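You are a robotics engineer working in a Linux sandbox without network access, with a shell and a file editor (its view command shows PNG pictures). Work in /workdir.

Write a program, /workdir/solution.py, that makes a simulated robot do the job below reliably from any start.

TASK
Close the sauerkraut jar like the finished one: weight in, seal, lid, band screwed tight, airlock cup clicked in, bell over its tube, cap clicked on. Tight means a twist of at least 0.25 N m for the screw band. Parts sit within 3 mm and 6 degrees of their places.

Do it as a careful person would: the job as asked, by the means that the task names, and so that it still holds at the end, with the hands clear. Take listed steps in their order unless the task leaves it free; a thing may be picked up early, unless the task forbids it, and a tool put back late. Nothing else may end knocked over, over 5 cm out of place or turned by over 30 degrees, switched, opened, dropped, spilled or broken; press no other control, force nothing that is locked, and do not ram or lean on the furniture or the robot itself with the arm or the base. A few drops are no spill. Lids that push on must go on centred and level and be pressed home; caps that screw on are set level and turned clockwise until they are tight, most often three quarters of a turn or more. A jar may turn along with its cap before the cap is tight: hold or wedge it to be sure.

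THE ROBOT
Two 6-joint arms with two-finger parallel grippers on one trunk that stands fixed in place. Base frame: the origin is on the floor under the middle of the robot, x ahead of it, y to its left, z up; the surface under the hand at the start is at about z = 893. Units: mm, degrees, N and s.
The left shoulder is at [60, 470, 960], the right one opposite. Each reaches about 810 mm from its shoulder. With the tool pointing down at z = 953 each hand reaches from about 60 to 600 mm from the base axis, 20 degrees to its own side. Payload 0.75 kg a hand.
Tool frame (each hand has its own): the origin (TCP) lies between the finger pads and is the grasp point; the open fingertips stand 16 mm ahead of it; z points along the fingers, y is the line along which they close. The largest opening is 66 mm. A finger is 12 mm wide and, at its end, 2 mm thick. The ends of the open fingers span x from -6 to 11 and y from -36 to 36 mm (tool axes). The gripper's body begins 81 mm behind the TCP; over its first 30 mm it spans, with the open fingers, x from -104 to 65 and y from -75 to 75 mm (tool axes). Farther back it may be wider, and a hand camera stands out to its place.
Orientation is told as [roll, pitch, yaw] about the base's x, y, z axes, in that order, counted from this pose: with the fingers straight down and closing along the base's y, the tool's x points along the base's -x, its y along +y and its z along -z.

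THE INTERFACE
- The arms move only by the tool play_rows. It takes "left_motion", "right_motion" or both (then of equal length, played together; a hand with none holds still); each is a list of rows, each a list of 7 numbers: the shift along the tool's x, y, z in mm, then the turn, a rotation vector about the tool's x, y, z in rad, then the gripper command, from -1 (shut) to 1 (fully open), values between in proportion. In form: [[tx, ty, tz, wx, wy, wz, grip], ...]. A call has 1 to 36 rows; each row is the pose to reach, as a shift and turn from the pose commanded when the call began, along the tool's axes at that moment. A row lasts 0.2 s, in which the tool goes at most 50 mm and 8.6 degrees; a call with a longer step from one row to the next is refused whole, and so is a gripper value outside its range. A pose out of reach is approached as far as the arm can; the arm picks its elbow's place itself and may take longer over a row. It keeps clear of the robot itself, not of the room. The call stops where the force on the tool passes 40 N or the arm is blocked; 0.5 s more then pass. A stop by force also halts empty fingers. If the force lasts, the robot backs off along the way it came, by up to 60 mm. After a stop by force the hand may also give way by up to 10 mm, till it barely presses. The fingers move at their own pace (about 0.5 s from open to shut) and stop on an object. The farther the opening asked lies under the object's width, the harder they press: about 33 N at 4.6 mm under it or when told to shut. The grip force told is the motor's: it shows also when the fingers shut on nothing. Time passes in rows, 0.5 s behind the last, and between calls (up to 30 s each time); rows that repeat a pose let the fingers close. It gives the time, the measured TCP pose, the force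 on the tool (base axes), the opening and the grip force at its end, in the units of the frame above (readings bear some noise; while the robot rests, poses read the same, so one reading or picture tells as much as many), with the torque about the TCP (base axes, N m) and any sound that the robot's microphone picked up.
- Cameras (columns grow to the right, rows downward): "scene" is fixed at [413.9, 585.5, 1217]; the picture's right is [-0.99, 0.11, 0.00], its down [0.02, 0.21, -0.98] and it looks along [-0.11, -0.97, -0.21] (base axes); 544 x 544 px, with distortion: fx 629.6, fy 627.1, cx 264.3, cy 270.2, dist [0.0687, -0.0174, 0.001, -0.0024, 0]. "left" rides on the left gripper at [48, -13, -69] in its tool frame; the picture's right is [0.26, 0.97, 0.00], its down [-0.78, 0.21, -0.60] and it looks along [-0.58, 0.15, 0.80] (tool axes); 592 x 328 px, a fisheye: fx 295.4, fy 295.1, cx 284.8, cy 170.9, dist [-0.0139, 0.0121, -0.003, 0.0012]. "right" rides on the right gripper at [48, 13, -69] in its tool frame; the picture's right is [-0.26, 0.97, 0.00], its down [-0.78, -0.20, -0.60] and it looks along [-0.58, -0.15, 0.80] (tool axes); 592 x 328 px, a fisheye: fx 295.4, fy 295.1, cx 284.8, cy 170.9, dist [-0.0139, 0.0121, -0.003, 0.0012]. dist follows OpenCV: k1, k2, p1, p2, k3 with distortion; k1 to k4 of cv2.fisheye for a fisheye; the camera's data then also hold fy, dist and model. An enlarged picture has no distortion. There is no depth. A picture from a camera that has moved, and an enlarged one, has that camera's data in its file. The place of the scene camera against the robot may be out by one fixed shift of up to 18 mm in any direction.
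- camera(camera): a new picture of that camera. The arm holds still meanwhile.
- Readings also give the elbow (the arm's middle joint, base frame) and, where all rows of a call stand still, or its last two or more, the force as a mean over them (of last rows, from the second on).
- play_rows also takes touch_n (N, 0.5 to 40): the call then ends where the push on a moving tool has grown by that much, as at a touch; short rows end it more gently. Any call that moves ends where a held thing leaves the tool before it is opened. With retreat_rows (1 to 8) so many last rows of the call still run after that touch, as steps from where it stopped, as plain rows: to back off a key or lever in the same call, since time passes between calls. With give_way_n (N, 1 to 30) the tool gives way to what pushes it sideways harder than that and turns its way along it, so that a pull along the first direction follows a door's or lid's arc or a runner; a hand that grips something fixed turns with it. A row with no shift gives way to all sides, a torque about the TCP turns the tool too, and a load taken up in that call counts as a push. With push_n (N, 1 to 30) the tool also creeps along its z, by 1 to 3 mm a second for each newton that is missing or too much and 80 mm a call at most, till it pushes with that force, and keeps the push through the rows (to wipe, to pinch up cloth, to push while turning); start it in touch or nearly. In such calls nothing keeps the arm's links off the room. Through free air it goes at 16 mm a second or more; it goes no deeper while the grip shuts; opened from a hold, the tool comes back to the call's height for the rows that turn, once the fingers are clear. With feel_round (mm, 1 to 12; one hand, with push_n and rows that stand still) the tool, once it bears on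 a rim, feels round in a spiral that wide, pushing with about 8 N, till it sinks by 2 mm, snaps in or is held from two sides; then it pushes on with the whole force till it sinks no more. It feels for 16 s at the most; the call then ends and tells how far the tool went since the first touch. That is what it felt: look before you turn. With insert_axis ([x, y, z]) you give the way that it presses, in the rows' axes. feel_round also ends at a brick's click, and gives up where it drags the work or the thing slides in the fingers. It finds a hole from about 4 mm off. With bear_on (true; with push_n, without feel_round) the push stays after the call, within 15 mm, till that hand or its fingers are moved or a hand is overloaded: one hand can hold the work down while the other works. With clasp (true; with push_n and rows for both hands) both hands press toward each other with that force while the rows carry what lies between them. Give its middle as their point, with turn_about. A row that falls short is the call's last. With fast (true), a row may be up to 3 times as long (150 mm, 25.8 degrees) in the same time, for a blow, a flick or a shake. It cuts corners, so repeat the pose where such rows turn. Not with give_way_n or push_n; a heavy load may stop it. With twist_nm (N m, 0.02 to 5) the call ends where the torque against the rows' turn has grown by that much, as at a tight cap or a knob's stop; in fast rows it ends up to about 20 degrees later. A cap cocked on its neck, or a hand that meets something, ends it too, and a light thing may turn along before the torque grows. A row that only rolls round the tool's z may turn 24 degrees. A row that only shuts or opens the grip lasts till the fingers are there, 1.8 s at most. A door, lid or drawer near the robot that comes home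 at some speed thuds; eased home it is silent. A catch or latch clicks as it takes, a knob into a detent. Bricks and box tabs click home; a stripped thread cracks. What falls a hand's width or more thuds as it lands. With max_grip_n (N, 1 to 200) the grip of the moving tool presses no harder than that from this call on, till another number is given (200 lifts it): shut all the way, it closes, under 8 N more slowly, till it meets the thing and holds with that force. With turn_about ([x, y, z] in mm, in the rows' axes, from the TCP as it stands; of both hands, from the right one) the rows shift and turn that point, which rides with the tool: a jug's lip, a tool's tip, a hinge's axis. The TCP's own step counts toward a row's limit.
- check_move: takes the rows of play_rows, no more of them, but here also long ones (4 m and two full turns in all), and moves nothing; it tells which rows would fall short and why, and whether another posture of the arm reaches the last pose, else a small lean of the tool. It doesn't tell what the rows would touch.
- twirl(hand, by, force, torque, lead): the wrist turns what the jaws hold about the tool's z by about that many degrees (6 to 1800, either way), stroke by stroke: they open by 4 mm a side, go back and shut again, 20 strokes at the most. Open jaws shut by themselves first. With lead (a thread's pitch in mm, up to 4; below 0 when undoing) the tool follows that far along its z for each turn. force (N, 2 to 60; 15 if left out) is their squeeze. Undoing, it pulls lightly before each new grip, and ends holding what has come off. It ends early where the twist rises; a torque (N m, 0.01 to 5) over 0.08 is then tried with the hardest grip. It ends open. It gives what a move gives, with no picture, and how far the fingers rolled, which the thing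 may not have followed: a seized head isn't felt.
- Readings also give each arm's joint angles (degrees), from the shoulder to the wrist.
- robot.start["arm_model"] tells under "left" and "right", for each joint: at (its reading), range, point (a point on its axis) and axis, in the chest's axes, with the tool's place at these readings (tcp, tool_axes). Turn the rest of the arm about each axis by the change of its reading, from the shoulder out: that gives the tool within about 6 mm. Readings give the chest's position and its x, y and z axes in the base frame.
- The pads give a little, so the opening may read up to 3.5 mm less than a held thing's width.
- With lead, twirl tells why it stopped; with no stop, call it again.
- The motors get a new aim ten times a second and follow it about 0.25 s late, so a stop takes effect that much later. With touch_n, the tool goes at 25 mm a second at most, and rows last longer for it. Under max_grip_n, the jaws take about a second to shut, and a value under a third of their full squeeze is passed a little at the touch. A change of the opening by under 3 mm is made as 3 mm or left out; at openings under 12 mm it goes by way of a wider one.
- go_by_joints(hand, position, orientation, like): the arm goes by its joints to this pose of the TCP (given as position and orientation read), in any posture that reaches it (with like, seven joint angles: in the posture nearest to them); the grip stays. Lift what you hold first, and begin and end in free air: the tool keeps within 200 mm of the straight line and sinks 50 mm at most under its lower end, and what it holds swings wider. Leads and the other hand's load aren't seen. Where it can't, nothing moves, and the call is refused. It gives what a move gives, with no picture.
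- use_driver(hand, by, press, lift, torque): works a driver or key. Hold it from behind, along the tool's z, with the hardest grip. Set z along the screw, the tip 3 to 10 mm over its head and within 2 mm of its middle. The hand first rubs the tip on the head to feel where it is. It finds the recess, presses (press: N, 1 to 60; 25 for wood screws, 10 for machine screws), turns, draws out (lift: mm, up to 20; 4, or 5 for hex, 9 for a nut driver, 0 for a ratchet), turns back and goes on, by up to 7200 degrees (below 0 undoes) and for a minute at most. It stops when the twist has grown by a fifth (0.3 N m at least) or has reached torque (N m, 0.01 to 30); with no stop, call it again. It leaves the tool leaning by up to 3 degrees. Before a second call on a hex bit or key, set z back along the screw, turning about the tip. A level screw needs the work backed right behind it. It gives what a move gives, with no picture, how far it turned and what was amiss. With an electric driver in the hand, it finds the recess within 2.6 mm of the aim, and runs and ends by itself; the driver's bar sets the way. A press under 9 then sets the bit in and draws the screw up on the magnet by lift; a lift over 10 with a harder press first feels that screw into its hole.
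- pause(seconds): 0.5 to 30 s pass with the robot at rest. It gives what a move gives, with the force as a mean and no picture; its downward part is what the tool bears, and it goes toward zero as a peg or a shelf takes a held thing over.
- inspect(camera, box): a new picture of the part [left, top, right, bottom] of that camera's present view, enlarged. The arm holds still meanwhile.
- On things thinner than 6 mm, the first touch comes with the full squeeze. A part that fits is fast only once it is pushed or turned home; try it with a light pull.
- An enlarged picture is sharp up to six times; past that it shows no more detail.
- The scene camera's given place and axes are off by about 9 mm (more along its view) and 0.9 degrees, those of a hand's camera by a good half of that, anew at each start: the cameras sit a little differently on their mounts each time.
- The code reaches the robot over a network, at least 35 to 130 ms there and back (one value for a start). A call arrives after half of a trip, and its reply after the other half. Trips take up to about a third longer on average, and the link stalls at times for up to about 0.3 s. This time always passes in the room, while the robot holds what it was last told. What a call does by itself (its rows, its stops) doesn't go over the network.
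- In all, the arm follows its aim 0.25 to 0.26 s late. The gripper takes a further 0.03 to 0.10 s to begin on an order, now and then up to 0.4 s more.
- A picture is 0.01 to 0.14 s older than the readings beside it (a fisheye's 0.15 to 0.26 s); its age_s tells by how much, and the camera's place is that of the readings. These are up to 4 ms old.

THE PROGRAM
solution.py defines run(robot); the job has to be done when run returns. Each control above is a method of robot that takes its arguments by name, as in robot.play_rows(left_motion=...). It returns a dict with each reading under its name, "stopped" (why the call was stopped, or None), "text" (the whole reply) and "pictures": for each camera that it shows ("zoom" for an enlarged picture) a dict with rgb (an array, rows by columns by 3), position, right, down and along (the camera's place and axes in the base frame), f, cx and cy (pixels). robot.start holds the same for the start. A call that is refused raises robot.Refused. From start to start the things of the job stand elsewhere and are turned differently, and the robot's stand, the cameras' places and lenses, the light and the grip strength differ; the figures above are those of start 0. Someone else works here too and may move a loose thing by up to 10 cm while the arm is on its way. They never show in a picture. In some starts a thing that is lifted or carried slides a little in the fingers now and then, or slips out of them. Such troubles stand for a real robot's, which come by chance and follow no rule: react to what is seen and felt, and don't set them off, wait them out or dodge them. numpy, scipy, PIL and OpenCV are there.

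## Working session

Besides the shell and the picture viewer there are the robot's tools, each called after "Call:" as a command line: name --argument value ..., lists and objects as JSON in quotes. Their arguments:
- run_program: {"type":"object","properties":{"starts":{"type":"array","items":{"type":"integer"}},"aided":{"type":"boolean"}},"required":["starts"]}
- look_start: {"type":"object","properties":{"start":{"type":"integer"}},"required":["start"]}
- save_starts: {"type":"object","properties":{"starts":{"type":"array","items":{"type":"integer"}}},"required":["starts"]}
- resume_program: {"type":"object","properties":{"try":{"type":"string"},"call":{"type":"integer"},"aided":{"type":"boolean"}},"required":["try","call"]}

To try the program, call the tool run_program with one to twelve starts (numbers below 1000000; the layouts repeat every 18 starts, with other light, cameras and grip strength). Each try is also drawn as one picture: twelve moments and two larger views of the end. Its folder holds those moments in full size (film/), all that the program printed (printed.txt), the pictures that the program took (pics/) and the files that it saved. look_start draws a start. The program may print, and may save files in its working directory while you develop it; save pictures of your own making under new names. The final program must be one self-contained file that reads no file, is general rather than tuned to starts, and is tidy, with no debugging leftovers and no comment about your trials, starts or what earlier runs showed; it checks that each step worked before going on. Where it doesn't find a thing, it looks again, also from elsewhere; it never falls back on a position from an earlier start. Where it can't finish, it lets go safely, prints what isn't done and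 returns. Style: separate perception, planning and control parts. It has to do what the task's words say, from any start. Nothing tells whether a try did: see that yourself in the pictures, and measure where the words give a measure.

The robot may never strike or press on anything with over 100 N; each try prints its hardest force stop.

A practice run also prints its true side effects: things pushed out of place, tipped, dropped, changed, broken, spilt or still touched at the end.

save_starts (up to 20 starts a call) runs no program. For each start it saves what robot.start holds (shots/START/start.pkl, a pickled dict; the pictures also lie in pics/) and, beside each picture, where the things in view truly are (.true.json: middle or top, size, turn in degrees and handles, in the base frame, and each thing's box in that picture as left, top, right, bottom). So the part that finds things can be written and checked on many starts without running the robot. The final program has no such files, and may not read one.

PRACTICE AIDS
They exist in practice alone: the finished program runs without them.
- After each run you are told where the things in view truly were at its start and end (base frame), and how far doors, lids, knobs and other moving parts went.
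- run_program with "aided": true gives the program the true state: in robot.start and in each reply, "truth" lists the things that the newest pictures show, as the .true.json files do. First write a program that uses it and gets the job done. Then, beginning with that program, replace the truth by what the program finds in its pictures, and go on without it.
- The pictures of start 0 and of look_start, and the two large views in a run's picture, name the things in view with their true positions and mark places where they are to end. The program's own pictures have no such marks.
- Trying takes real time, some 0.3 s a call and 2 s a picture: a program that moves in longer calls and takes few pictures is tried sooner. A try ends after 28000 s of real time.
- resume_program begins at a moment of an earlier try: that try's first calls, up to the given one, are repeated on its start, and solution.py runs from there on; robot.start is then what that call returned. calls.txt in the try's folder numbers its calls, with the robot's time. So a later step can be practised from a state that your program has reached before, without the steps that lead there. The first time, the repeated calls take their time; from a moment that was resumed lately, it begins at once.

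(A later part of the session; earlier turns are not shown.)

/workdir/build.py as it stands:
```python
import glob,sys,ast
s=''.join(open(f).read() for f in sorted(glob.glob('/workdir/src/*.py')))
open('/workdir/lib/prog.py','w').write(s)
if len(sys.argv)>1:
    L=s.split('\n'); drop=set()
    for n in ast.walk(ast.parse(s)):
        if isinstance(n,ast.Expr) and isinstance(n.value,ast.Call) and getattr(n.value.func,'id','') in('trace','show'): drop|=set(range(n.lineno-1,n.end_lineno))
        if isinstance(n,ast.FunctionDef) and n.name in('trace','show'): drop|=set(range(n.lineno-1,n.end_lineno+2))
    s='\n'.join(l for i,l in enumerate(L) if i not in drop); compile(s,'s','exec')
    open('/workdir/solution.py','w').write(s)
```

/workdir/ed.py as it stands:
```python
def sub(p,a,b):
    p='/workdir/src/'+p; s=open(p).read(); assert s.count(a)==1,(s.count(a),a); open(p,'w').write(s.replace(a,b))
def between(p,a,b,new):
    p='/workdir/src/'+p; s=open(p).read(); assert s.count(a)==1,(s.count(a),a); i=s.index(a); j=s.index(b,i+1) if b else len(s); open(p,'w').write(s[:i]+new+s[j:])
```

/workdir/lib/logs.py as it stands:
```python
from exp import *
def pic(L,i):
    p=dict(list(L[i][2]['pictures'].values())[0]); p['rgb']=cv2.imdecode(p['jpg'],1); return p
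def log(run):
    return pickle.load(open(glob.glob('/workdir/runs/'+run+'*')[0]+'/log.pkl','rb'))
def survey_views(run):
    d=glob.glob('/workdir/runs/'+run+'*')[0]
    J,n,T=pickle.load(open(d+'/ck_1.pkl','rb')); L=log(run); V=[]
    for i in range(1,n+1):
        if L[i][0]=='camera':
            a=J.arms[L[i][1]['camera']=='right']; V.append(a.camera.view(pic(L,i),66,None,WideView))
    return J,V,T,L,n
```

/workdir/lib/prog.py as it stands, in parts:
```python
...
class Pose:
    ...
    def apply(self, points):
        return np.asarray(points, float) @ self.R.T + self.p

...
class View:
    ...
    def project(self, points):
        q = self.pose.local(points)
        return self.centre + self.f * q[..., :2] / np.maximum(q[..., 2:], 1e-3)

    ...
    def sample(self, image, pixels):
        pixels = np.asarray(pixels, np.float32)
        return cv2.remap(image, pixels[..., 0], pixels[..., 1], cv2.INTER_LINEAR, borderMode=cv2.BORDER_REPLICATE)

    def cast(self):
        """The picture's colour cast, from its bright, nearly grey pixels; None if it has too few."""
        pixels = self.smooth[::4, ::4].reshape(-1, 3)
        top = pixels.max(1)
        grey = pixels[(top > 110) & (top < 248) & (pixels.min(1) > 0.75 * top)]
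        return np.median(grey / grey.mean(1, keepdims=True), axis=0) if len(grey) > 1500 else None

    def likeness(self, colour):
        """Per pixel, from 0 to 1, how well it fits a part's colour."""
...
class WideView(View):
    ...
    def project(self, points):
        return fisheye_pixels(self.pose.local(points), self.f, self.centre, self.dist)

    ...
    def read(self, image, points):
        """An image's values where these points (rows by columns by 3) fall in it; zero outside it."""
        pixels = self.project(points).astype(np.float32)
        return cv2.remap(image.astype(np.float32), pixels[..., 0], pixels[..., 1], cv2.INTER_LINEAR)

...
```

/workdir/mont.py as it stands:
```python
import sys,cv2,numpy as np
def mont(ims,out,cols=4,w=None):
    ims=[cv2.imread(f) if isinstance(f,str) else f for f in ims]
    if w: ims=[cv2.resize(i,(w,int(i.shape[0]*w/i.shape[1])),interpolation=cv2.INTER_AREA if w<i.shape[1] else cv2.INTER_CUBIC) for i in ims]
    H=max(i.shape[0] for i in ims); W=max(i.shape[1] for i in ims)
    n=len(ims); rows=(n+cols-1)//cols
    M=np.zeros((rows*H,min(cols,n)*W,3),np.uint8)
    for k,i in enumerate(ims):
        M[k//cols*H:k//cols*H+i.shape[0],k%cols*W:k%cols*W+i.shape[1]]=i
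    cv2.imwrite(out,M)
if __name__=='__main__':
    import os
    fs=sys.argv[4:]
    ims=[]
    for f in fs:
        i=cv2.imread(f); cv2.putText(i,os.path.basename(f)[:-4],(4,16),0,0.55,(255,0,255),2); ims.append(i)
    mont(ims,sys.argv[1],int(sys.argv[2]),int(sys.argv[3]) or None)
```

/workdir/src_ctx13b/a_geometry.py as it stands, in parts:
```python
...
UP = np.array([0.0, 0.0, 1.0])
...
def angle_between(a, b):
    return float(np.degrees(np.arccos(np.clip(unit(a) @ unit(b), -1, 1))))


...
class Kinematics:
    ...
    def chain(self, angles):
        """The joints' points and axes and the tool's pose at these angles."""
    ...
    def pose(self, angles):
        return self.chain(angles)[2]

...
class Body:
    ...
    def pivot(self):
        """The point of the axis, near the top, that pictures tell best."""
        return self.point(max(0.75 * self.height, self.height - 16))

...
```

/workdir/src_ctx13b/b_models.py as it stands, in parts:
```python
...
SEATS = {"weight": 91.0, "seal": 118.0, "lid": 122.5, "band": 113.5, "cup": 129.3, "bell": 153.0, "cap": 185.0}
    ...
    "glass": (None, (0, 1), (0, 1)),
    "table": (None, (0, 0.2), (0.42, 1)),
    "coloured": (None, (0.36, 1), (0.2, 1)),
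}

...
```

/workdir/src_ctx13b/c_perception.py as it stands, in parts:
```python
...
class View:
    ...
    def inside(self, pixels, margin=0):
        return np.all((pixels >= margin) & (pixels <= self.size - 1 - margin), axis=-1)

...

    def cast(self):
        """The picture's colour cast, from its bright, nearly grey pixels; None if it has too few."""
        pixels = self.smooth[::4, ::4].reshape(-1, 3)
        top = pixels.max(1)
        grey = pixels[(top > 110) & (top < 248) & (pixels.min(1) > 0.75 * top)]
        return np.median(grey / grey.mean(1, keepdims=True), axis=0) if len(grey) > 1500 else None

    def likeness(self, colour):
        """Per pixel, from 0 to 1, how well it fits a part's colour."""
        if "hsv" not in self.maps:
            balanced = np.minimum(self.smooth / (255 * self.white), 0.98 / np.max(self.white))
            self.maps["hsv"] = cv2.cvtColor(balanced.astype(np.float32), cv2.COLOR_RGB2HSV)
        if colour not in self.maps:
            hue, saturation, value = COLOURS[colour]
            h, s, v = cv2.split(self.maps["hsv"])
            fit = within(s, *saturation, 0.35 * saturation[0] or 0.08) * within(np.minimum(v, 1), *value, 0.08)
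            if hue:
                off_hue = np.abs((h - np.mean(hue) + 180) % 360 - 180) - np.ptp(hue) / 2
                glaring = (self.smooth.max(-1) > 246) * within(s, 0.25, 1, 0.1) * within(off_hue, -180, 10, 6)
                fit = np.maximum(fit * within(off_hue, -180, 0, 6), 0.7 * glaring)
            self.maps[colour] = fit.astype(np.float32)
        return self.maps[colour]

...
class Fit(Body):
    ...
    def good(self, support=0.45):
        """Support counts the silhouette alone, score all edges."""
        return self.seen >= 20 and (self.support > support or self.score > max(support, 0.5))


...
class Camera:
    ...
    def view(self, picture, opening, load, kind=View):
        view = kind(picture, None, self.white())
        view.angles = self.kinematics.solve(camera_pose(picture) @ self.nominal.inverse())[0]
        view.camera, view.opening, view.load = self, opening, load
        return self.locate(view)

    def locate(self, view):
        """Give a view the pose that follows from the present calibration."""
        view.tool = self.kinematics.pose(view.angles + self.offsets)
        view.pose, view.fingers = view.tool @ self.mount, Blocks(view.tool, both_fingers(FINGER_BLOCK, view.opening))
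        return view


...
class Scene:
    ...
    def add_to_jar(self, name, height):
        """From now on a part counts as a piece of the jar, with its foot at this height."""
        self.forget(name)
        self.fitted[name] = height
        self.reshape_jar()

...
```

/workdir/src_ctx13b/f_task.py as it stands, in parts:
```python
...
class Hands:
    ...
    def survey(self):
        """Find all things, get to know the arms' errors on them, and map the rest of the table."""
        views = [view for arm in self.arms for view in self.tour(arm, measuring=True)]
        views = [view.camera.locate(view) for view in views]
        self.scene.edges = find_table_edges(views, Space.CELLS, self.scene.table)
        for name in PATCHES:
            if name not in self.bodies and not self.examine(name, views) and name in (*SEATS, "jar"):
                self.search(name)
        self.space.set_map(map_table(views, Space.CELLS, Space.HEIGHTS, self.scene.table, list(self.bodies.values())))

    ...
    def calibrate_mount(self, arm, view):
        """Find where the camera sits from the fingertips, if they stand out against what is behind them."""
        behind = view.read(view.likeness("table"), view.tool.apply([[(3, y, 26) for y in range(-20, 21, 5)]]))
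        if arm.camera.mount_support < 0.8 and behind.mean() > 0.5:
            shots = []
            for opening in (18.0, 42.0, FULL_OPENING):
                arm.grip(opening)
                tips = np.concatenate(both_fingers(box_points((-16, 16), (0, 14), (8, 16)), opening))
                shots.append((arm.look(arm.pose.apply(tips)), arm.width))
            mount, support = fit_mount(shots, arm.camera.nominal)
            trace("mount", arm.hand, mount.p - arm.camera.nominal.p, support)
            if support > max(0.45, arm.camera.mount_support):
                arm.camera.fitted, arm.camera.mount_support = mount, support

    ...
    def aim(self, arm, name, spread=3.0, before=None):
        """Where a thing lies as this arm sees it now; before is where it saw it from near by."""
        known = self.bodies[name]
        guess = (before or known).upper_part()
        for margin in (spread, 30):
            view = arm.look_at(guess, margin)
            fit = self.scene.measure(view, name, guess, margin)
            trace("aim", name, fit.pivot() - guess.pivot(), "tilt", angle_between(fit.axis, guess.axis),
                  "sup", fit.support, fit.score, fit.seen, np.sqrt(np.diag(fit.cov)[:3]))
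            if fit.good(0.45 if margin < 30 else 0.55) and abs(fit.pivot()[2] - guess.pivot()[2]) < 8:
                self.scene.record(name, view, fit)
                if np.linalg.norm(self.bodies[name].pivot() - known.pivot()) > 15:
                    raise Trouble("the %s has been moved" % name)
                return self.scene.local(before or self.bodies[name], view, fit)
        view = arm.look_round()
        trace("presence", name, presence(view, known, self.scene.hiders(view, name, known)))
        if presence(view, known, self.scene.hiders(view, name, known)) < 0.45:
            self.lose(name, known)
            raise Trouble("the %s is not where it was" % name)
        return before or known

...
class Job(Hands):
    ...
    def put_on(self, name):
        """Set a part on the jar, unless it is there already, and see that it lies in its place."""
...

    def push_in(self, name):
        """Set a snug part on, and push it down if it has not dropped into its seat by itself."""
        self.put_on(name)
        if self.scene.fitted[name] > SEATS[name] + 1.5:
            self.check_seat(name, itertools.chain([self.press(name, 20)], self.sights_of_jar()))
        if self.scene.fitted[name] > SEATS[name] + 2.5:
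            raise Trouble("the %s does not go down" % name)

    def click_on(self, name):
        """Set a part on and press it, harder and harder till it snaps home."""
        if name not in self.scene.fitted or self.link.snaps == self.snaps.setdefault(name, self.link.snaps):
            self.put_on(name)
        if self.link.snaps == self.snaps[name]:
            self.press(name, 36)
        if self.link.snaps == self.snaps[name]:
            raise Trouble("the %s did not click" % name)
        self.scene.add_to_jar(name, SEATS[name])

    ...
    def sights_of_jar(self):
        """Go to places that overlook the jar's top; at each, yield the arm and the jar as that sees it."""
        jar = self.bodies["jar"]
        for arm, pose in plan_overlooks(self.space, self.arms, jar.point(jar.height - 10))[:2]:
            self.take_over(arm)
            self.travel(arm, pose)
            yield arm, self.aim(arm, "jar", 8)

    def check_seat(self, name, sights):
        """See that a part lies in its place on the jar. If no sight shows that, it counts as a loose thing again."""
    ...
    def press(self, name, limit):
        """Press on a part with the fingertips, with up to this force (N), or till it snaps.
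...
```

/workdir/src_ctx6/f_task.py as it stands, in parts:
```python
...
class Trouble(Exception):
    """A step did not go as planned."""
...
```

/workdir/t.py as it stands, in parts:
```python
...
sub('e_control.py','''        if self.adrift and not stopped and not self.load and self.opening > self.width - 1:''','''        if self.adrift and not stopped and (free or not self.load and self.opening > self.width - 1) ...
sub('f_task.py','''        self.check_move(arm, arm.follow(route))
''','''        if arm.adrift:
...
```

```bash
cd /workdir && cat > t_m137.py <<'E'
import sys; sys.path.insert(0,'/workdir/lib')
from logs import *
from mont import mont
J,V,T,L,n=survey_views('068_start137')
ims=[]
for v in V:
    P=v.tool.apply([[(3, y, 26) for y in range(-20, 21, 5)]])
    v.likeness('table'); b=v.read(v.likeness('table'),P); px=v.project(P[0]); hsv=v.sample(v.maps['hsv'],px)
    right=v.camera is J.arms[1].camera
    print('R' if right else 'L',b.mean().round(2),np.median(hsv,0).round(2),np.round(v.white,2),v.cast())
    if right:
        im=v.rgb[...,::-1].copy()
        for p in px: cv2.circle(im,tuple(int(x) for x in p),3,(255,0,255),-1)
        ims.append(im)
mont(ims,'v/m137b.png',4,400)
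E
python3 t_m137.py
```

```text
L 0.5 [[206.66   0.2    0.58]] [1.07 1.02 0.91] [1.0671381 1.0200708 0.914506 ]
L 0.11 [[42.03  0.47  0.56]] [1.07 1.02 0.91] [1.0716642 1.0193086 0.9096891]
L 0.89 [[40.75  0.02  0.5 ]] [1.07 1.02 0.91] [1.0698872  1.0188644  0.91148823]
L 0.89 [[193.03   0.03   0.77]] [1.07 1.02 0.91] [1.0679774 1.0199738 0.9124733]
L 0.52 [[75.63  0.04  0.41]] [1.07 1.02 0.91] [1.0654637 1.0200716 0.9142076]
L 0.89 [[176.97   0.03   0.6 ]] [1.07 1.02 0.91] [1.06617    1.0208868  0.91317344]
L 0.89 [[42.02  0.05  0.54]] [1.07 1.02 0.91] [1.0711547  1.020205   0.90955514]
R 0.35 [[28.42  0.25  0.73]] 1.0 None
R 0.05 [[27.33  0.3   0.66]] 1.0 None
R 0.13 [[27.71  0.27  0.66]] 1.0 None
R 0.32 [[27.62  0.25  0.63]] 1.0 None
R 0.11 [[34.49  0.28  0.98]] 1.0 None
R 0.22 [[27.94  0.27  0.79]] 1.0 None
R 0.11 [[30.02  0.29  0.69]] 1.0 None
```

View /workdir/v/m137b.png

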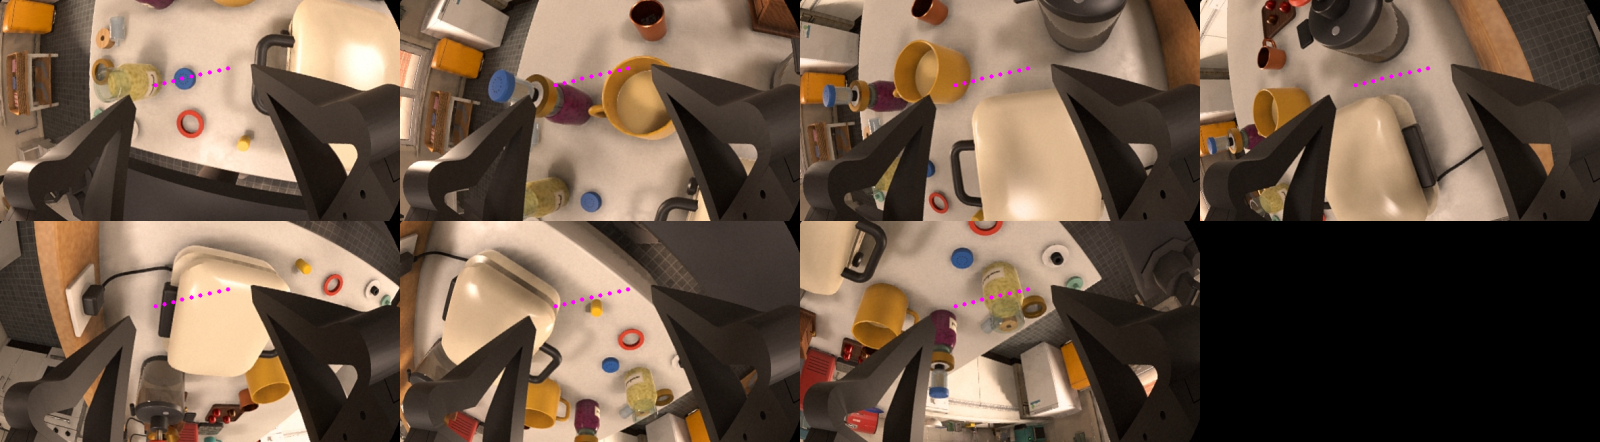

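```bash
cd /workdir && sed -n 1,30p src/c_perception.py && ls shots | wc -l && cat > t_cast.py <<'E'
import sys; sys.path.insert(0,'/workdir/lib')
from logs import *
def old(sm):
    pixels = sm[::4, ::4].reshape(-1, 3); top = pixels.max(1)
    grey = pixels[(top > 110) & (top < 248) & (pixels.min(1) > 0.75 * top)]
    return np.median(grey / grey.mean(1, keepdims=True), axis=0) if len(grey) > 1500 else None
def new(sm):
    pixels = sm[::4, ::4].reshape(-1, 3)
    pixels = pixels[(pixels.max(1) > 110) & (pixels.max(1) < 248)]
    tints, cast = pixels / pixels.mean(1, keepdims=True), np.ones(3)
    for spread in (0.5, 0.25, 0.12, 0.12):
        grey = tints[np.ptp(tints / cast, axis=1) < spread]
        if len(grey) < 1000: return None
        cast = np.median(grey, axis=0)
    return cast
rows=[]
for d in sorted(glob.glob('/workdir/runs/0[4-6]*')):
    if not os.path.exists(d+'/ck_1.pkl') or not os.path.exists(d+'/log.pkl'): continue
    try: J,V,T,L,n=survey_views(d.split('/')[-1])
    except Exception as e: continue
    for a in J.arms:
        W=[v for v in V if v.camera is a.camera]
        cells=J.space.CELLS[J.space.bare>25]; P=np.c_[cells,np.full(len(cells),893.)]
        for b in J.bodies.values(): P=P[np.linalg.norm(P[:,:2]-b.base[:2],axis=1)>60]
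        for gain in ((1,1,1),(1.12,1,.86),(.86,1,1.12)):
            S=[np.clip(v.smooth*np.array(gain),0,255) for v in W]; t=[]
            for v,s in zip(W,S):
                px=v.project(P); px=px[v.inside(px,3)].astype(int); c=s[px[:,1],px[:,0]]; t.append(c[(c.max(1)>110)&(c.max(1)<248)])
            t=np.concatenate(t); t=np.median(t/t.mean(1,keepdims=True),0)
            r=[]
            for f in (old,new):
                C=[f(s) for s in S]; G=[c for c in C if c is not None]; w=np.median(G,0) if G else np.ones(3); w1=C[0] if C[0] is not None else np.ones(3)
                r+=[np.ptp(t/w),np.ptp(t/w1),len(G)]
            rows.append((gain[0],*t,*r))
R=np.array(rows)
for g in (1,1.12,.86):
    Q=R[R[:,0]==g]; print('gain',g,len(Q),'R/B range',np.percentile(Q[:,1]/Q[:,3],[0,10,50,90,100]).round(2))
    for k,nm in ((4,'old'),(7,'new')): print('  ',nm,'err',np.percentile(Q[:,k],[50,90,100]).round(3),'first view',np.percentile(Q[:,k+1],[50,90,100]).round(3),'min n',Q[:,k+2].min())
E
python3 t_cast.py
```

```text
# ================================================================ perception

class View:
    """An enlarged (pinhole) picture, with the pose of its camera."""

    def __init__(self, picture, pose, white=1.0):
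        self.rgb = np.asarray(picture["rgb"], np.uint8)
        self.f, self.centre = picture["f"], np.array([picture["cx"], picture["cy"]])
        self.pose, self.white = pose, white
        self.size = np.array(self.rgb.shape[1::-1])
        self.smooth = cv2.GaussianBlur(self.rgb.astype(np.float32), (0, 0), 0.9)
        self.maps = {}

    def project(self, points):
        q = self.pose.local(points)
        return self.centre + self.f * q[..., :2] / np.maximum(q[..., 2:], 1e-3)

    def rays(self, pixels):
        q = (np.asarray(pixels, float) - self.centre) / self.f
        return unit(np.concatenate([q, np.ones(q.shape[:-1] + (1,))], -1)) @ self.pose.R.T

    def inside(self, pixels, margin=0):
        return np.all((pixels >= margin) & (pixels <= self.size - 1 - margin), axis=-1)

    def sample(self, image, pixels):
        pixels = np.asarray(pixels, np.float32)
        return cv2.remap(image, pixels[..., 0], pixels[..., 1], cv2.INTER_LINEAR, borderMode=cv2.BORDER_REPLICATE)

24
gain 1 88 R/B range [0.98 1.05 1.13 1.21 1.35]
   old err [0.005 0.03  0.296] first view [0.007 0.03  0.296] min n 0.0
   new err [0.005 0.022 0.116] first view [0.008 0.025 0.059] min n 7.0
gain 1.12 88 R/B range [1.28 1.38 1.49 1.59 1.77]
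   old err [0.381 0.447 0.558] first view [0.386 0.451 0.558] min n 0.0
   new err [0.009 0.038 0.558] first view [0.008 0.039 0.558] min n 0.0
gain 0.86 88 R/B range [0.76 0.81 0.87 0.92 1.03]
   old err [0.008 0.027 0.087] first view [0.006 0.029 0.08 ] min n 4.0
   new err [0.006 0.029 0.126] first view [0.008 0.024 0.084] min n 7.0
```

```bash
cd /workdir && python3 - <<'E'
s=open('t_cast.py').read()
i=s.index('def new(sm)'); j=s.index('rows=[]')
s=s[:i]+'''def new(sm):
    pixels = sm[::4, ::4].reshape(-1, 3)
    pixels = pixels[(pixels.max(1) > 110) & (pixels.max(1) < 248)]
    if len(pixels) < 2000:
        return None
    tints, cast = pixels / pixels.mean(1, keepdims=True), np.ones(3)
    for _ in range(3):
        cast = np.median(tints[np.argsort(np.ptp(tints / cast, axis=1))[:N]], axis=0)
    return cast
N=int(sys.argv[1])
'''+s[j:]
s=s.replace("for k,nm in ((4,'old'),(7,'new'))","for k,nm in ((7,'new'),)")
open('t_cast.py','w').write(s)
E
(python3 t_cast.py 1500 > v/c1.txt &) ; python3 t_cast.py 2500; sleep 3; cat v/c1.txt
```

```text
gain 1 88 R/B range [0.98 1.05 1.13 1.21 1.35]
   new err [0.007 0.029 0.196] first view [0.011 0.031 0.123] min n 7.0
gain 1.12 88 R/B range [1.28 1.38 1.49 1.59 1.77]
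   new err [0.009 0.058 0.196] first view [0.009 0.054 0.169] min n 6.0
gain 0.86 88 R/B range [0.76 0.81 0.87 0.92 1.03]
   new err [0.008 0.024 0.094] first view [0.007 0.027 0.103] min n 7.0
gain 1 88 R/B range [0.98 1.05 1.13 1.21 1.35]
   new err [0.013 0.042 0.196] first view [0.018 0.068 0.196] min n 7.0
gain 1.12 88 R/B range [1.28 1.38 1.49 1.59 1.77]
   new err [0.015 0.12  0.28 ] first view [0.02  0.114 0.247] min n 6.0
gain 0.86 88 R/B range [0.76 0.81 0.87 0.92 1.03]
   new err [0.017 0.09  0.118] first view [0.012 0.096 0.129] min n 7.0
```

```bash
cd /workdir && python3 - <<'E'
s=open('t_cast.py').read()
i=s.index('def new(sm)'); j=s.index('rows=[]')
s=s[:i]+'''def mk(spreads,n=1500):
  def new(sm):
    pixels = sm[::4, ::4].reshape(-1, 3)
    pixels = pixels[(pixels.max(1) > 110) & (pixels.max(1) < 248)]
    tints, cast = pixels / pixels.mean(1, keepdims=True), np.ones(3)
    for spread in spreads:
        grey = tints[np.ptp(tints / cast, axis=1) < spread]
        if len(grey) < n: return None
        cast = np.median(grey, axis=0)
    return cast
  return new
def ladder(sm):
    pixels = sm[::4, ::4].reshape(-1, 3); top = pixels.max(1)
    for least in (0.75,0.68,0.6,0.5):
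        grey = pixels[(top > 110) & (top < 248) & (pixels.min(1) > least * top)]
        if len(grey) > 1500: return np.median(grey / grey.mean(1, keepdims=True), axis=0)
F=dict(old=old,ladder=ladder,a=mk((.5,.25,.12,.12),1000),b=mk((.45,.2),1200),c=mk((.6,.2,.15),1200))
'''+s[j:]
s=s.replace("for f in (old,new)","for f in F.values()").replace("for k,nm in ((7,'new'),)","for k,nm in zip(range(4,99,3),F)")
s=s.replace("            rows.append(","            if gain[0]==1 and max(r[::3])>.06: print(d[-13:],a.hand,t.round(2),np.round(r[::3],2))\n            rows.append(")
open('t_cast.py','w').write(s)
E
python3 t_cast.py
```

```text
s/044_start78 left [1.02 1.01 0.97] [0.11 0.11 0.12 0.11 0.11]
/068_start137 right [1.15 0.99 0.86] [0.3  0.   0.   0.01 0.01]
gain 1 88 R/B range [0.98 1.05 1.13 1.21 1.35]
   old err [0.005 0.03  0.296] first view [0.007 0.03  0.296] min n 0.0
   ladder err [0.005 0.028 0.111] first view [0.006 0.026 0.058] min n 7.0
   a err [0.005 0.022 0.116] first view [0.008 0.025 0.059] min n 7.0
   b err [0.006 0.024 0.112] first view [0.006 0.028 0.047] min n 7.0
   c err [0.006 0.023 0.113] first view [0.007 0.027 0.052] min n 7.0
gain 1.12 88 R/B range [1.28 1.38 1.49 1.59 1.77]
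   old err [0.381 0.447 0.558] first view [0.386 0.451 0.558] min n 0.0
   ladder err [0.012 0.086 0.262] first view [0.015 0.052 0.168] min n 5.0
   a err [0.009 0.038 0.558] first view [0.008 0.039 0.558] min n 0.0
   b err [0.01  0.065 0.558] first view [0.01  0.177 0.558] min n 0.0
   c err [0.01  0.039 0.12 ] first view [0.007 0.037 0.067] min n 6.0
gain 0.86 88 R/B range [0.76 0.81 0.87 0.92 1.03]
   old err [0.008 0.027 0.087] first view [0.006 0.029 0.08 ] min n 4.0
   ladder err [0.008 0.027 0.087] first view [0.006 0.029 0.08 ] min n 7.0
   a err [0.006 0.029 0.126] first view [0.008 0.024 0.084] min n 7.0
   b err [0.008 0.029 0.121] first view [0.006 0.027 0.084] min n 7.0
   c err [0.008 0.03  0.164] first view [0.007 0.026 0.084] min n 7.0
```

```bash
cd /workdir && grep -h -A2 "] screwing\|] moving jar" runs/0[4-6]*/out.txt | grep "aim jar" | sed 's/.*aim jar \[//; s/\].*//' | awk '{z=$3<0?-$3:$3; print z}' | sort -n | tail -8 | tr '\n' ' '; echo; grep -h "] aim " runs/0[4-6]*/out.txt | grep -v "aim jar" | sed 's/\[ */[/g; s/\]//g; s/\[//g' | awk '$10>0.6{z=$6<0?-$6:$6; print z,$3}' | sort -n | tail -8 | tr '\n' ' '; echo
python3 - <<'E'
from ed import *
between('c_perception.py','    def cast(self):','    def likeness(self','''    def cast(self):
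        """The picture's colour cast: the tint round which its bright pixels gather; None if it has too few."""
        pixels = self.smooth[::4, ::4].reshape(-1, 3)
        pixels = pixels[(pixels.max(1) > 110) & (pixels.max(1) < 248)]
        tints, cast = pixels / pixels.mean(1, keepdims=True), np.ones(3)
        for spread in (0.6, 0.2, 0.15):
            grey = tints[np.ptp(tints / cast, axis=1) < spread]
            if len(grey) < 1200:
                return None
            cast = np.median(grey, axis=0)
        return cast

''')
sub('b_models.py','''    "table": (None, (0, 0.2), (0.42, 1)),
''','''    "table": (None, (0, 0.2), (0.42, 1)),
    "bright": (None, (0, 1), (0.42, 1)),
''')
sub('f_task.py','''view.read(view.likeness("table"), view.tool''','''view.read(view.likeness("bright"), view.tool''')
sub('f_task.py','''        views = [view.camera.locate(view) for view in views]
        self.scene.edges''','''        if not all(arm.camera.mount_support for arm in self.arms):
            raise Trouble("a hand's camera has not made out its fingertips")
        views = [view.camera.locate(view) for view in views]
        self.scene.edges''')
between('f_task.py','    def push_in(self, name):','    def click_on(','''    def push_in(self, name):
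        """Set a snug part on, and push it down if it has not dropped into its seat by itself."""
        self.put_on(name)
        for force, play in ((24, 1.5), (32, 2.5)):
            if self.scene.fitted[name] > SEATS[name] + play:
                self.check_seat(name, itertools.chain([self.press(name, force)], self.sights_of_jar()))
        proud = self.scene.fitted[name] - SEATS[name]
        self.scene.add_to_jar(name, SEATS[name])
        if proud > 4:
            raise Trouble("the %s does not go down" % name)

''')
sub('f_task.py','''            if fit.good(0.45 if margin < 30 else 0.55) and abs(fit.pivot()[2] - guess.pivot()[2]) < 8:
''','''            from_side = angle_between(fit.pivot() - view.pose.p, UP) < 115
            if fit.good(0.45 if margin < 30 else 0.55) and abs(fit.pivot()[2] - guess.pivot()[2]) < (margin if from_side else 8):
''')
E
grep -n "def aim" -A24 src/f_task.py; grep -n "def seated" -A8 src/*.py; grep -n "def upper_part" -A10 src/a_geometry.py;  grep -n "def good" -A4 src/*.py
```

```text
18.48 18.5 18.54 18.56 18.62 18.65 19.19 19.2 
2.3 bell 2.41 cup 2.42 weight 2.57 cup 2.65 cup 3.12 cup 3.51 cup 4.04 cup 
157:    def aim(self, arm, name, spread=3.0, before=None):
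158-        """Where a thing lies as this arm sees it now; before is where it saw it from near by."""
159-        known = self.bodies[name]
160-        guess = (before or known).upper_part()
161-        for margin in (spread, 30):
162-            view = arm.look_at(guess, margin)
163-            fit = self.scene.measure(view, name, guess, margin)
164-            trace("aim", name, fit.pivot() - guess.pivot(), "tilt", angle_between(fit.axis, guess.axis),
165-                  "sup", fit.support, fit.score, fit.seen, np.sqrt(np.diag(fit.cov)[:3]))
166-            from_side = angle_between(fit.pivot() - view.pose.p, UP) < 115
167-            if fit.good(0.45 if margin < 30 else 0.55) and abs(fit.pivot()[2] - guess.pivot()[2]) < (margin if from_side else 8):
168-                self.scene.record(name, view, fit)
169-                if np.linalg.norm(self.bodies[name].pivot() - known.pivot()) > 15:
170-                    raise Trouble("the %s has been moved" % name)
171-                return self.scene.local(before or self.bodies[name], view, fit)
172-        view = arm.look_round()
173-        trace("presence", name, presence(view, known, self.scene.hiders(view, name, known)))
174-        if presence(view, known, self.scene.hiders(view, name, known)) < 0.45:
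175-            self.lose(name, known)
176-            raise Trouble("the %s is not where it was" % name)
177-        return before or known
178-
179-    def check_load(self, arm, trust=0.0):
180-        """Measure how the part sits in the fingers; True if it has shifted there."""
181-        self.check_grip(arm)
src/c_perception.py:340:def seated(name, fit, jar):
src/c_perception.py-341-    """Whether a part, as seen, lies in its place on the jar, or will once it is pressed or screwed down."""
src/c_perception.py-342-    offset, (aside, askew) = fit.base - jar.point(RESTS[name]), SEAT_PLAY[name]
src/c_perception.py-343-    return fit.good(0.55) and fit.tilt() < askew and np.hypot(*offset[:2]) < aside and -9 < offset[2] < 1 + askew / 2
src/c_perception.py-344-
src/c_perception.py-345-
src/c_perception.py-346-def find_afar(view, body):
src/c_perception.py-347-    """Fit a body in a picture of the fixed camera, whose place is only roughly known."""
src/c_perception.py-348-    rough = best_fit(view, acquire(view, body, (), 35)[1], Doubt(20, 1.5))
283:    def upper_part(self):
284-        return Body(self.shapes[-3:], self.base, self.axis)
285-
286-    def lies(self):
287-        return abs(self.axis[2]) < 0.7
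288-
289-    def upside_down(self):
290-        return self.axis[2] <= -0.7
291-
292-    def lower_end(self):
293-        return self.point(self.height * self.upside_down())
src/c_perception.py:222:    def good(self, support=0.45):
src/c_perception.py-223-        """Support counts the silhouette alone, score all edges."""
src/c_perception.py-224-        return self.seen >= 20 and (self.support > support or self.score > max(support, 0.5))
src/c_perception.py-225-
src/c_perception.py-226-
```

```bash
cd /workdir && python3 - <<'E'
from ed import *
sub('f_task.py','< (margin if from_side else 8):','< max(8, margin * from_side):')
E
grep -h -A2 "] screwing\|] moving jar" $(ls runs/0[4-6]*/out.txt | grep -v 068_start137) | grep "aim jar" | sed 's/.*aim jar \[//; s/\].*//' | awk '{z=$3<0?-$3:$3; print z}' | sort -n | tail -8 | tr '\n' ' '; ./dev.sh; cat > rs.sh <<'E'
#!/bin/bash
cd /workdir; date
for d in runs/$1_*; do echo "== $d $(grep "] mount" $d/out.txt | awk '{printf "%s %s %s | ", $1,$3,$NF}')"; grep "PRINT\|Trace\|EVENT.*\(thud\|force\|block\)" $d/out.txt | cut -c1-140; awk '/UNDONE/{f=1} f&&/TRUE/{printf "%s ", $3; for(i=4;i<=NF&&$i!="z";i++) printf "%s",$i " "; } END{print ""}' $d/out.txt; done
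E
chmod +x rs.sh
```

```text
4.1 4.28 4.53 4.66 4.74 5.49 5.64 5.76 
```

Call:
run_program --starts '[135,137,140,141]' --aided true

```text
start 135: the program ran to its end; ended at 925 s after 563 calls; force stops 0; side effects: none; picture: runs/069_start135/film.png
truly, at the start (base frame, mm): sauerkraut jar middle [468.0, 99.0, 955.0], turned -130.0 degrees; pickle weight middle [340.0, 225.0, 906.0], turned 132.0 degrees; jar seal middle [413.0, -94.0, 898.0], turned -167.0 degrees; airlock lid middle [361.0, 27.0, 904.0], turned 37.0 degrees; airlock bell middle [327.0, -95.0, 908.0], turned 168.0 degrees; screw band middle [434.0, 218.0, 902.0], turned 137.0 degrees; airlock cup middle [652.0, 174.0, 910.0], turned -31.0 degrees; dust cap middle [458.0, 9.0, 899.0], turned -173.0 degrees; waffle iron lid middle [470.0, -248.0, 982.0], turned to -0.0 degrees (shut 0.0, open 100.0); airlock stand middle [532.0, 210.0, 903.0], turned -180.0 degrees; waffle iron middle [470.0, -265.0, 929.0], turned -180.0 degrees; waffle iron dial middle [528.0, -162.0, 929.0], turned to 0.0 degrees (shut 0.0, open 90.0); finished kraut jar middle [620.0, 70.0, 992.0], turned -135.0 degrees; batter jug middle [634.0, -59.0, 943.0], turned 110.0 degrees
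truly, at the end (base frame, mm): sauerkraut jar middle [417.0, 99.0, 955.0], turned -136.0 degrees; pickle weight middle [417.0, 101.0, 996.0], turned 127.0 degrees; airlock lid middle [417.0, 99.0, 1026.0], turned -21.0 degrees; airlock bell middle [418.0, 98.0, 1061.0], turned 164.0 degrees; screw band middle [417.0, 99.0, 1016.0], turned -62.0 degrees; airlock cup middle [417.0, 99.0, 1055.0], turned 121.0 degrees; dust cap middle [417.0, 99.0, 1084.0], turned 167.0 degrees; waffle iron lid middle [470.0, -248.0, 982.0], turned to -0.0 degrees (shut 0.0, open 100.0); waffle iron middle [470.0, -265.0, 929.0], turned -180.0 degrees; airlock stand middle [532.0, 210.0, 903.0], turned -180.0 degrees; waffle iron dial middle [528.0, -162.0, 929.0], turned to 0.0 degrees (shut 0.0, open 90.0)
truly, parts that move: waffle iron lid turns from 0 (shut) to 100 (open) degrees: -0 at the start, -0 to -0 on the way, -0 at the end; waffle iron dial turns from 0 (shut) to 90 (open) degrees: 0 at the start, 0 to 0 on the way, 0 at the end; top baking drawer slides from 0 (shut) to 392 (open) mm: 0 at the start, 0 to 0 on the way, 0 at the end; vacuum pump knob slides from 0 (shut) to 26 (open) mm: -0 at the start, -0 to -0 on the way, -0 at the end; vacuum canister lid turns from 0 (shut) to 102 (open) degrees: -0 at the start, -0 to -0 on the way, -0 at the end; vacuum release button slides from 0 (shut) to 3 (open) mm: -0 at the start, -0 to -0 on the way, -0 at the end; coffee mill crank turns from 0 (shut) to 360 (open) degrees: -0 at the start, -0 to -0 on the way, -0 at the end
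undone []

start 137: the program ran to its end; ended at 860 s after 520 calls; force stops 0; side effects: none; picture: runs/069_start137/film.png
truly, at the start (base frame, mm): sauerkraut jar middle [437.0, 88.0, 955.0], turned -8.0 degrees; pickle weight middle [341.0, 231.0, 906.0], turned 122.0 degrees; jar seal middle [364.0, -12.0, 898.0], turned -28.0 degrees; airlock lid middle [330.0, 134.0, 904.0], turned -137.0 degrees; airlock bell middle [348.0, -117.0, 908.0], turned 21.0 degrees; screw band middle [453.0, 215.0, 902.0], turned 162.0 degrees; airlock cup middle [542.0, 168.0, 910.0], turned 97.0 degrees; dust cap middle [448.0, 5.0, 899.0], turned -176.0 degrees; waffle iron lid middle [470.0, -249.0, 982.0], turned to -0.0 degrees (shut 0.0, open 100.0); airlock stand middle [532.0, 210.0, 903.0], turned 180.0 degrees; waffle iron dial middle [528.0, -163.0, 929.0], turned to 0.0 degrees (shut 0.0, open 90.0); waffle iron middle [470.0, -266.0, 929.0], turned 180.0 degrees; finished kraut jar middle [620.0, 70.0, 992.0], turned -135.0 degrees; batter jug middle [634.0, -59.0, 943.0], turned 110.0 degrees
truly, at the end (base frame, mm): sauerkraut jar middle [418.0, 107.0, 955.0], turned -17.0 degrees; pickle weight middle [418.0, 107.0, 996.0], turned 113.0 degrees; jar seal middle [418.0, 107.0, 1016.0], turned -24.0 degrees; airlock lid middle [419.0, 107.0, 1026.0], turned -138.0 degrees; airlock bell middle [418.0, 106.0, 1061.0], turned 40.0 degrees; screw band middle [418.0, 107.0, 1016.0], turned -48.0 degrees; airlock cup middle [419.0, 107.0, 1055.0], turned -172.0 degrees; dust cap middle [419.0, 107.0, 1084.0], turned 115.0 degrees; waffle iron lid middle [470.0, -249.0, 982.0], turned to -0.0 degrees (shut 0.0, open 100.0); waffle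 iron middle [470.0, -266.0, 929.0], turned 180.0 degrees; airlock stand middle [532.0, 210.0, 903.0], turned 180.0 degrees
truly, parts that move: waffle iron lid turns from 0 (shut) to 100 (open) degrees: -0 at the start, -0 to -0 on the way, -0 at the end; waffle iron dial turns from 0 (shut) to 90 (open) degrees: 0 at the start, 0 to 0 on the way, 0 at the end; top baking drawer slides from 0 (shut) to 392 (open) mm: 0 at the start, 0 to 0 on the way, 0 at the end; vacuum pump knob slides from 0 (shut) to 26 (open) mm: -0 at the start, -0 to -0 on the way, -0 at the end; vacuum canister lid turns from 0 (shut) to 102 (open) degrees: -0 at the start, -0 to -0 on the way, -0 at the end; vacuum release button slides from 0 (shut) to 3 (open) mm: -0 at the start, -0 to -0 on the way, -0 at the end; coffee mill crank turns from 0 (shut) to 360 (open) degrees: -0 at the start, -0 to -0 on the way, -0 at the end; second baking drawer slides from 0 (shut) to 392 (open) mm: 0 at the start, 0 to 0 on the way, 0 at the end
undone []

start 140: the program ran to its end; ended at 799 s after 493 calls; force stops 0; side effects: none; picture: runs/069_start140/film.png
truly, at the start (base frame, mm): sauerkraut jar middle [420.0, 82.0, 955.0], turned 88.0 degrees; pickle weight middle [339.0, -8.0, 906.0], turned 37.0 degrees; jar seal middle [311.0, 150.0, 898.0], turned -153.0 degrees; airlock lid middle [449.0, -68.0, 904.0], turned -100.0 degrees; airlock bell middle [307.0, -105.0, 908.0], turned 6.0 degrees; screw band middle [410.0, 207.0, 902.0], turned 129.0 degrees; airlock cup middle [514.0, 79.0, 910.0], turned 133.0 degrees; dust cap middle [434.0, 7.0, 899.0], turned 177.0 degrees; waffle iron lid middle [470.0, -249.0, 982.0], turned to -0.0 degrees (shut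 0.0, open 100.0); airlock stand middle [532.0, 210.0, 903.0], turned 180.0 degrees; waffle iron dial middle [528.0, -163.0, 929.0], turned to 0.0 degrees (shut 0.0, open 90.0); waffle iron middle [470.0, -266.0, 929.0], turned 180.0 degrees; finished kraut jar middle [620.0, 70.0, 992.0], turned -135.0 degrees; batter jug middle [634.0, -59.0, 943.0], turned 110.0 degrees
truly, at the end (base frame, mm): sauerkraut jar middle [407.0, 96.0, 955.0], turned 90.0 degrees; pickle weight middle [406.0, 95.0, 996.0], turned 7.0 degrees; jar seal middle [407.0, 96.0, 1016.0], turned -139.0 degrees; airlock lid middle [406.0, 96.0, 1026.0], turned -122.0 degrees; airlock bell middle [406.0, 96.0, 1061.0], turned 27.0 degrees; screw band middle [407.0, 96.0, 1016.0], turned -66.0 degrees; airlock cup middle [406.0, 96.0, 1055.0], turned 101.0 degrees; dust cap middle [406.0, 96.0, 1084.0], turned 106.0 degrees; waffle iron lid middle [470.0, -249.0, 982.0], turned to -0.0 degrees (shut 0.0, open 100.0); waffle iron middle [470.0, -266.0, 929.0], turned 180.0 degrees; airlock stand middle [532.0, 210.0, 903.0], turned 180.0 degrees
truly, parts that move: waffle iron lid turns from 0 (shut) to 100 (open) degrees: -0 at the start, -0 to -0 on the way, -0 at the end; waffle iron dial turns from 0 (shut) to 90 (open) degrees: 0 at the start, 0 to 0 on the way, 0 at the end; top baking drawer slides from 0 (shut) to 392 (open) mm: 0 at the start, 0 to 0 on the way, 0 at the end; vacuum pump knob slides from 0 (shut) to 26 (open) mm: -0 at the start, -0 to -0 on the way, -0 at the end; vacuum canister lid turns from 0 (shut) to 102 (open) degrees: -0 at the start, -0 to -0 on the way, -0 at the end; vacuum release button slides from 0 (shut) to 3 (open) mm: -0 at the start, -0 to -0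 on the way, -0 at the end; coffee mill crank turns from 0 (shut) to 360 (open) degrees: -0 at the start, -0 to -0 on the way, -0 at the end; second baking drawer slides from 0 (shut) to 392 (open) mm: 0 at the start, 0 to 0 on the way, 0 at the end
undone []

start 141: the program ran to its end; ended at 830 s after 495 calls; force stops 0; side effects: none; picture: runs/069_start141/film.png
truly, at the start (base frame, mm): sauerkraut jar middle [503.0, -129.0, 955.0], turned 84.0 degrees; pickle weight middle [488.0, -294.0, 906.0], turned 152.0 degrees; jar seal middle [311.0, 54.0, 898.0], turned 124.0 degrees; airlock lid middle [375.0, -223.0, 904.0], turned -121.0 degrees; airlock bell middle [514.0, -46.0, 908.0], turned -80.0 degrees; screw band middle [422.0, 41.0, 902.0], turned -123.0 degrees; airlock cup middle [396.0, -46.0, 910.0], turned -107.0 degrees; dust cap middle [373.0, -114.0, 899.0], turned -86.0 degrees; airlock stand middle [532.0, 10.0, 903.0], turned 180.0 degrees; finished kraut jar middle [620.0, -130.0, 992.0], turned -135.0 degrees; waffle iron lid middle [470.0, -449.0, 982.0], turned to -0.0 degrees (shut 0.0, open 100.0); waffle iron dial middle [528.0, -363.0, 929.0], turned to 0.0 degrees (shut 0.0, open 90.0); waffle iron middle [470.0, -466.0, 929.0], turned 180.0 degrees
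truly, at the end (base frame, mm): sauerkraut jar middle [449.0, -211.0, 955.0], turned 86.0 degrees; pickle weight middle [451.0, -211.0, 996.0], turned -86.0 degrees; jar seal middle [450.0, -211.0, 1016.0], turned 100.0 degrees; airlock lid middle [450.0, -210.0, 1026.0], turned -120.0 degrees; airlock bell middle [449.0, -211.0, 1061.0], turned -88.0 degrees; screw band middle [449.0, -211.0, 1016.0], turned 40.0 degrees; airlock cup middle [450.0, -210.0, 1055.0], turned 174.0 degrees; dust cap middle [450.0, -210.0, 1084.0], turned -51.0 degrees; waffle iron lid middle [470.0, -449.0, 982.0], turned to -0.0 degrees (shut 0.0, open 100.0); waffle iron middle [470.0, -466.0, 929.0], turned 180.0 degrees; waffle iron dial middle [528.0, -363.0, 929.0], turned to 0.0 degrees (shut 0.0, open 90.0)
truly, parts that move: waffle iron lid turns from 0 (shut) to 100 (open) degrees: -0 at the start, -0 to -0 on the way, -0 at the end; waffle iron dial turns from 0 (shut) to 90 (open) degrees: 0 at the start, 0 to 0 on the way, 0 at the end; top baking drawer slides from 0 (shut) to 392 (open) mm: 0 at the start, 0 to 0 on the way, 0 at the end; vacuum pump knob slides from 0 (shut) to 26 (open) mm: -0 at the start, -0 to -0 on the way, -0 at the end; vacuum canister lid turns from 0 (shut) to 102 (open) degrees: -0 at the start, -0 to -0 on the way, -0 at the end; coffee mill crank turns from 0 (shut) to 360 (open) degrees: -0 at the start, -0 to -0 on the way, -0 at the end; vacuum release button slides from 0 (shut) to 3 (open) mm: -0 at the start, -0 to -0 on the way, -0 at the end; second baking drawer slides from 0 (shut) to 392 (open) mm: 0 at the start, 0 to 0 on the way, 0 at the end
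undone []
```

```bash
cd /workdir && ./rs.sh 069; grep -h "seat seal\|seat lid" runs/069_start135/out.txt
```

```text
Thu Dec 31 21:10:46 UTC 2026
== runs/069_start135 [9] left 0.94 | [57] right 0.92 | 
[431] PRINT bell over the tube: the bell is not where it was
weight [0. 2.] seal [0. 0.] lid [0. 0.] band [0. 0.] cup [0. 0.] bell [ 1. -1.] cap [0. 0.] 
== runs/069_start137 [9] left 0.89 | [61] right 0.9 | 
[144] PRINT seal on: the seal is not where it was
weight [0. 0.] seal [0. 0.] lid [1. 0.] band [0. 0.] cup [1. 0.] bell [ 0. -1.] cap [1. 0.] 
== runs/069_start140 [9] left 0.79 | [24] left 0.93 | [60] right 0.89 | 
weight [-1. -1.] seal [0. 0.] lid [-1. 0.] band [0. 0.] cup [-1. 0.] bell [-1. 0.] cap [-1. 0.] 
== runs/069_start141 [9] left 0.95 | [48] right 0.95 | 
[303] EVENT play_rows [] stopped in row 8 (right hand): the arm was blocked (hand on the other arm); the commanded pose is now the measured 
[310] PRINT band screwed tight: the fingers did not get hold of the band
[313] PRINT band screwed tight: the jar has been moved
weight [2. 0.] seal [1. 0.] lid [1. 1.] band [0. 0.] cup [1. 1.] bell [0. 0.] cap [1. 1.] 
[184] seat seal [-0.3  -0.33  6.11] 1.08 1.0 0.98 221
[208] seat seal [-0.04 -0.16  1.82] 3.59 0.98 0.95 237
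[244] seat lid [ 0.33 -0.27  4.47] 3.27 0.91 0.91 162
[268] seat lid [ 0.06 -0.18  2.55] 0.19 0.98 0.96 164
[294] seat lid [ 0.09 -0.14  3.95] 0.2 0.98 0.95 168
```

```bash
cd /workdir; ls; wc -l src/*; cat dev.sh; cat rs.sh
```

```text
build.py
cand_064.py
carry.py
dev.sh
dg.py
dimfit.py
dims.json
ed.py
err.pkl
fits.pkl
g.py
good_047.py
lg.py
lib
lineup.py
mont.py
pics
rel.py
rs.sh
runs
shots
slides.py
solution.py
src
src_ctx11
src_ctx12a
src_ctx13a
src_ctx13b
src_ctx3
src_ctx5
src_ctx6
src_ctx7
src_ctx8
src_ctx9
st.py
start0
t.py
t2.py
t3.py
t4.py
t5.py
t_b4.py
t_bell.py
t_bell2.py
t_bell3.py
t_blob.py
t_cand.py
t_cap.py
t_capfit.py
t_capfit2.py
t_capfit3.py
t_cast.py
t_cup.py
t_dim.py
t_end.py
t_fall.py
t_find.py
t_m137.py
t_map.py
t_mc.py
t_plan.py
t_route.py
t_route2.py
t_slip.py
t_tilt.py
t_v.py
tab.py
timing.py
tt.py
unused.py
v
   325 src/a_geometry.py
    98 src/b_models.py
   723 src/c_perception.py
   593 src/d_planning.py
   223 src/e_control.py
   612 src/f_task.py
  2574 total
#!/bin/bash
# dev.sh [ckpath first last] | dev.sh - first last
cd /workdir; python3 build.py
if [ -z "$1" ] || [ "$1" = "-" ]; then ck=None; else ck="'$1'"; fi
cat > solution.py <<EOT
import sys
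sys.path.insert(0,'/workdir/lib')
from exp import main
def run(robot): main(robot,$ck,${2:-0},${3:-99})
EOT
#!/bin/bash
cd /workdir; date
for d in runs/$1_*; do echo "== $d $(grep "] mount" $d/out.txt | awk '{printf "%s %s %s | ", $1,$3,$NF}')"; grep "PRINT\|Trace\|EVENT.*\(thud\|force\|block\)" $d/out.txt | cut -c1-140; awk '/UNDONE/{f=1} f&&/TRUE/{printf "%s ", $3; for(i=4;i<=NF&&$i!="z";i++) printf "%s",$i " "; } END{print ""}' $d/out.txt; done
```

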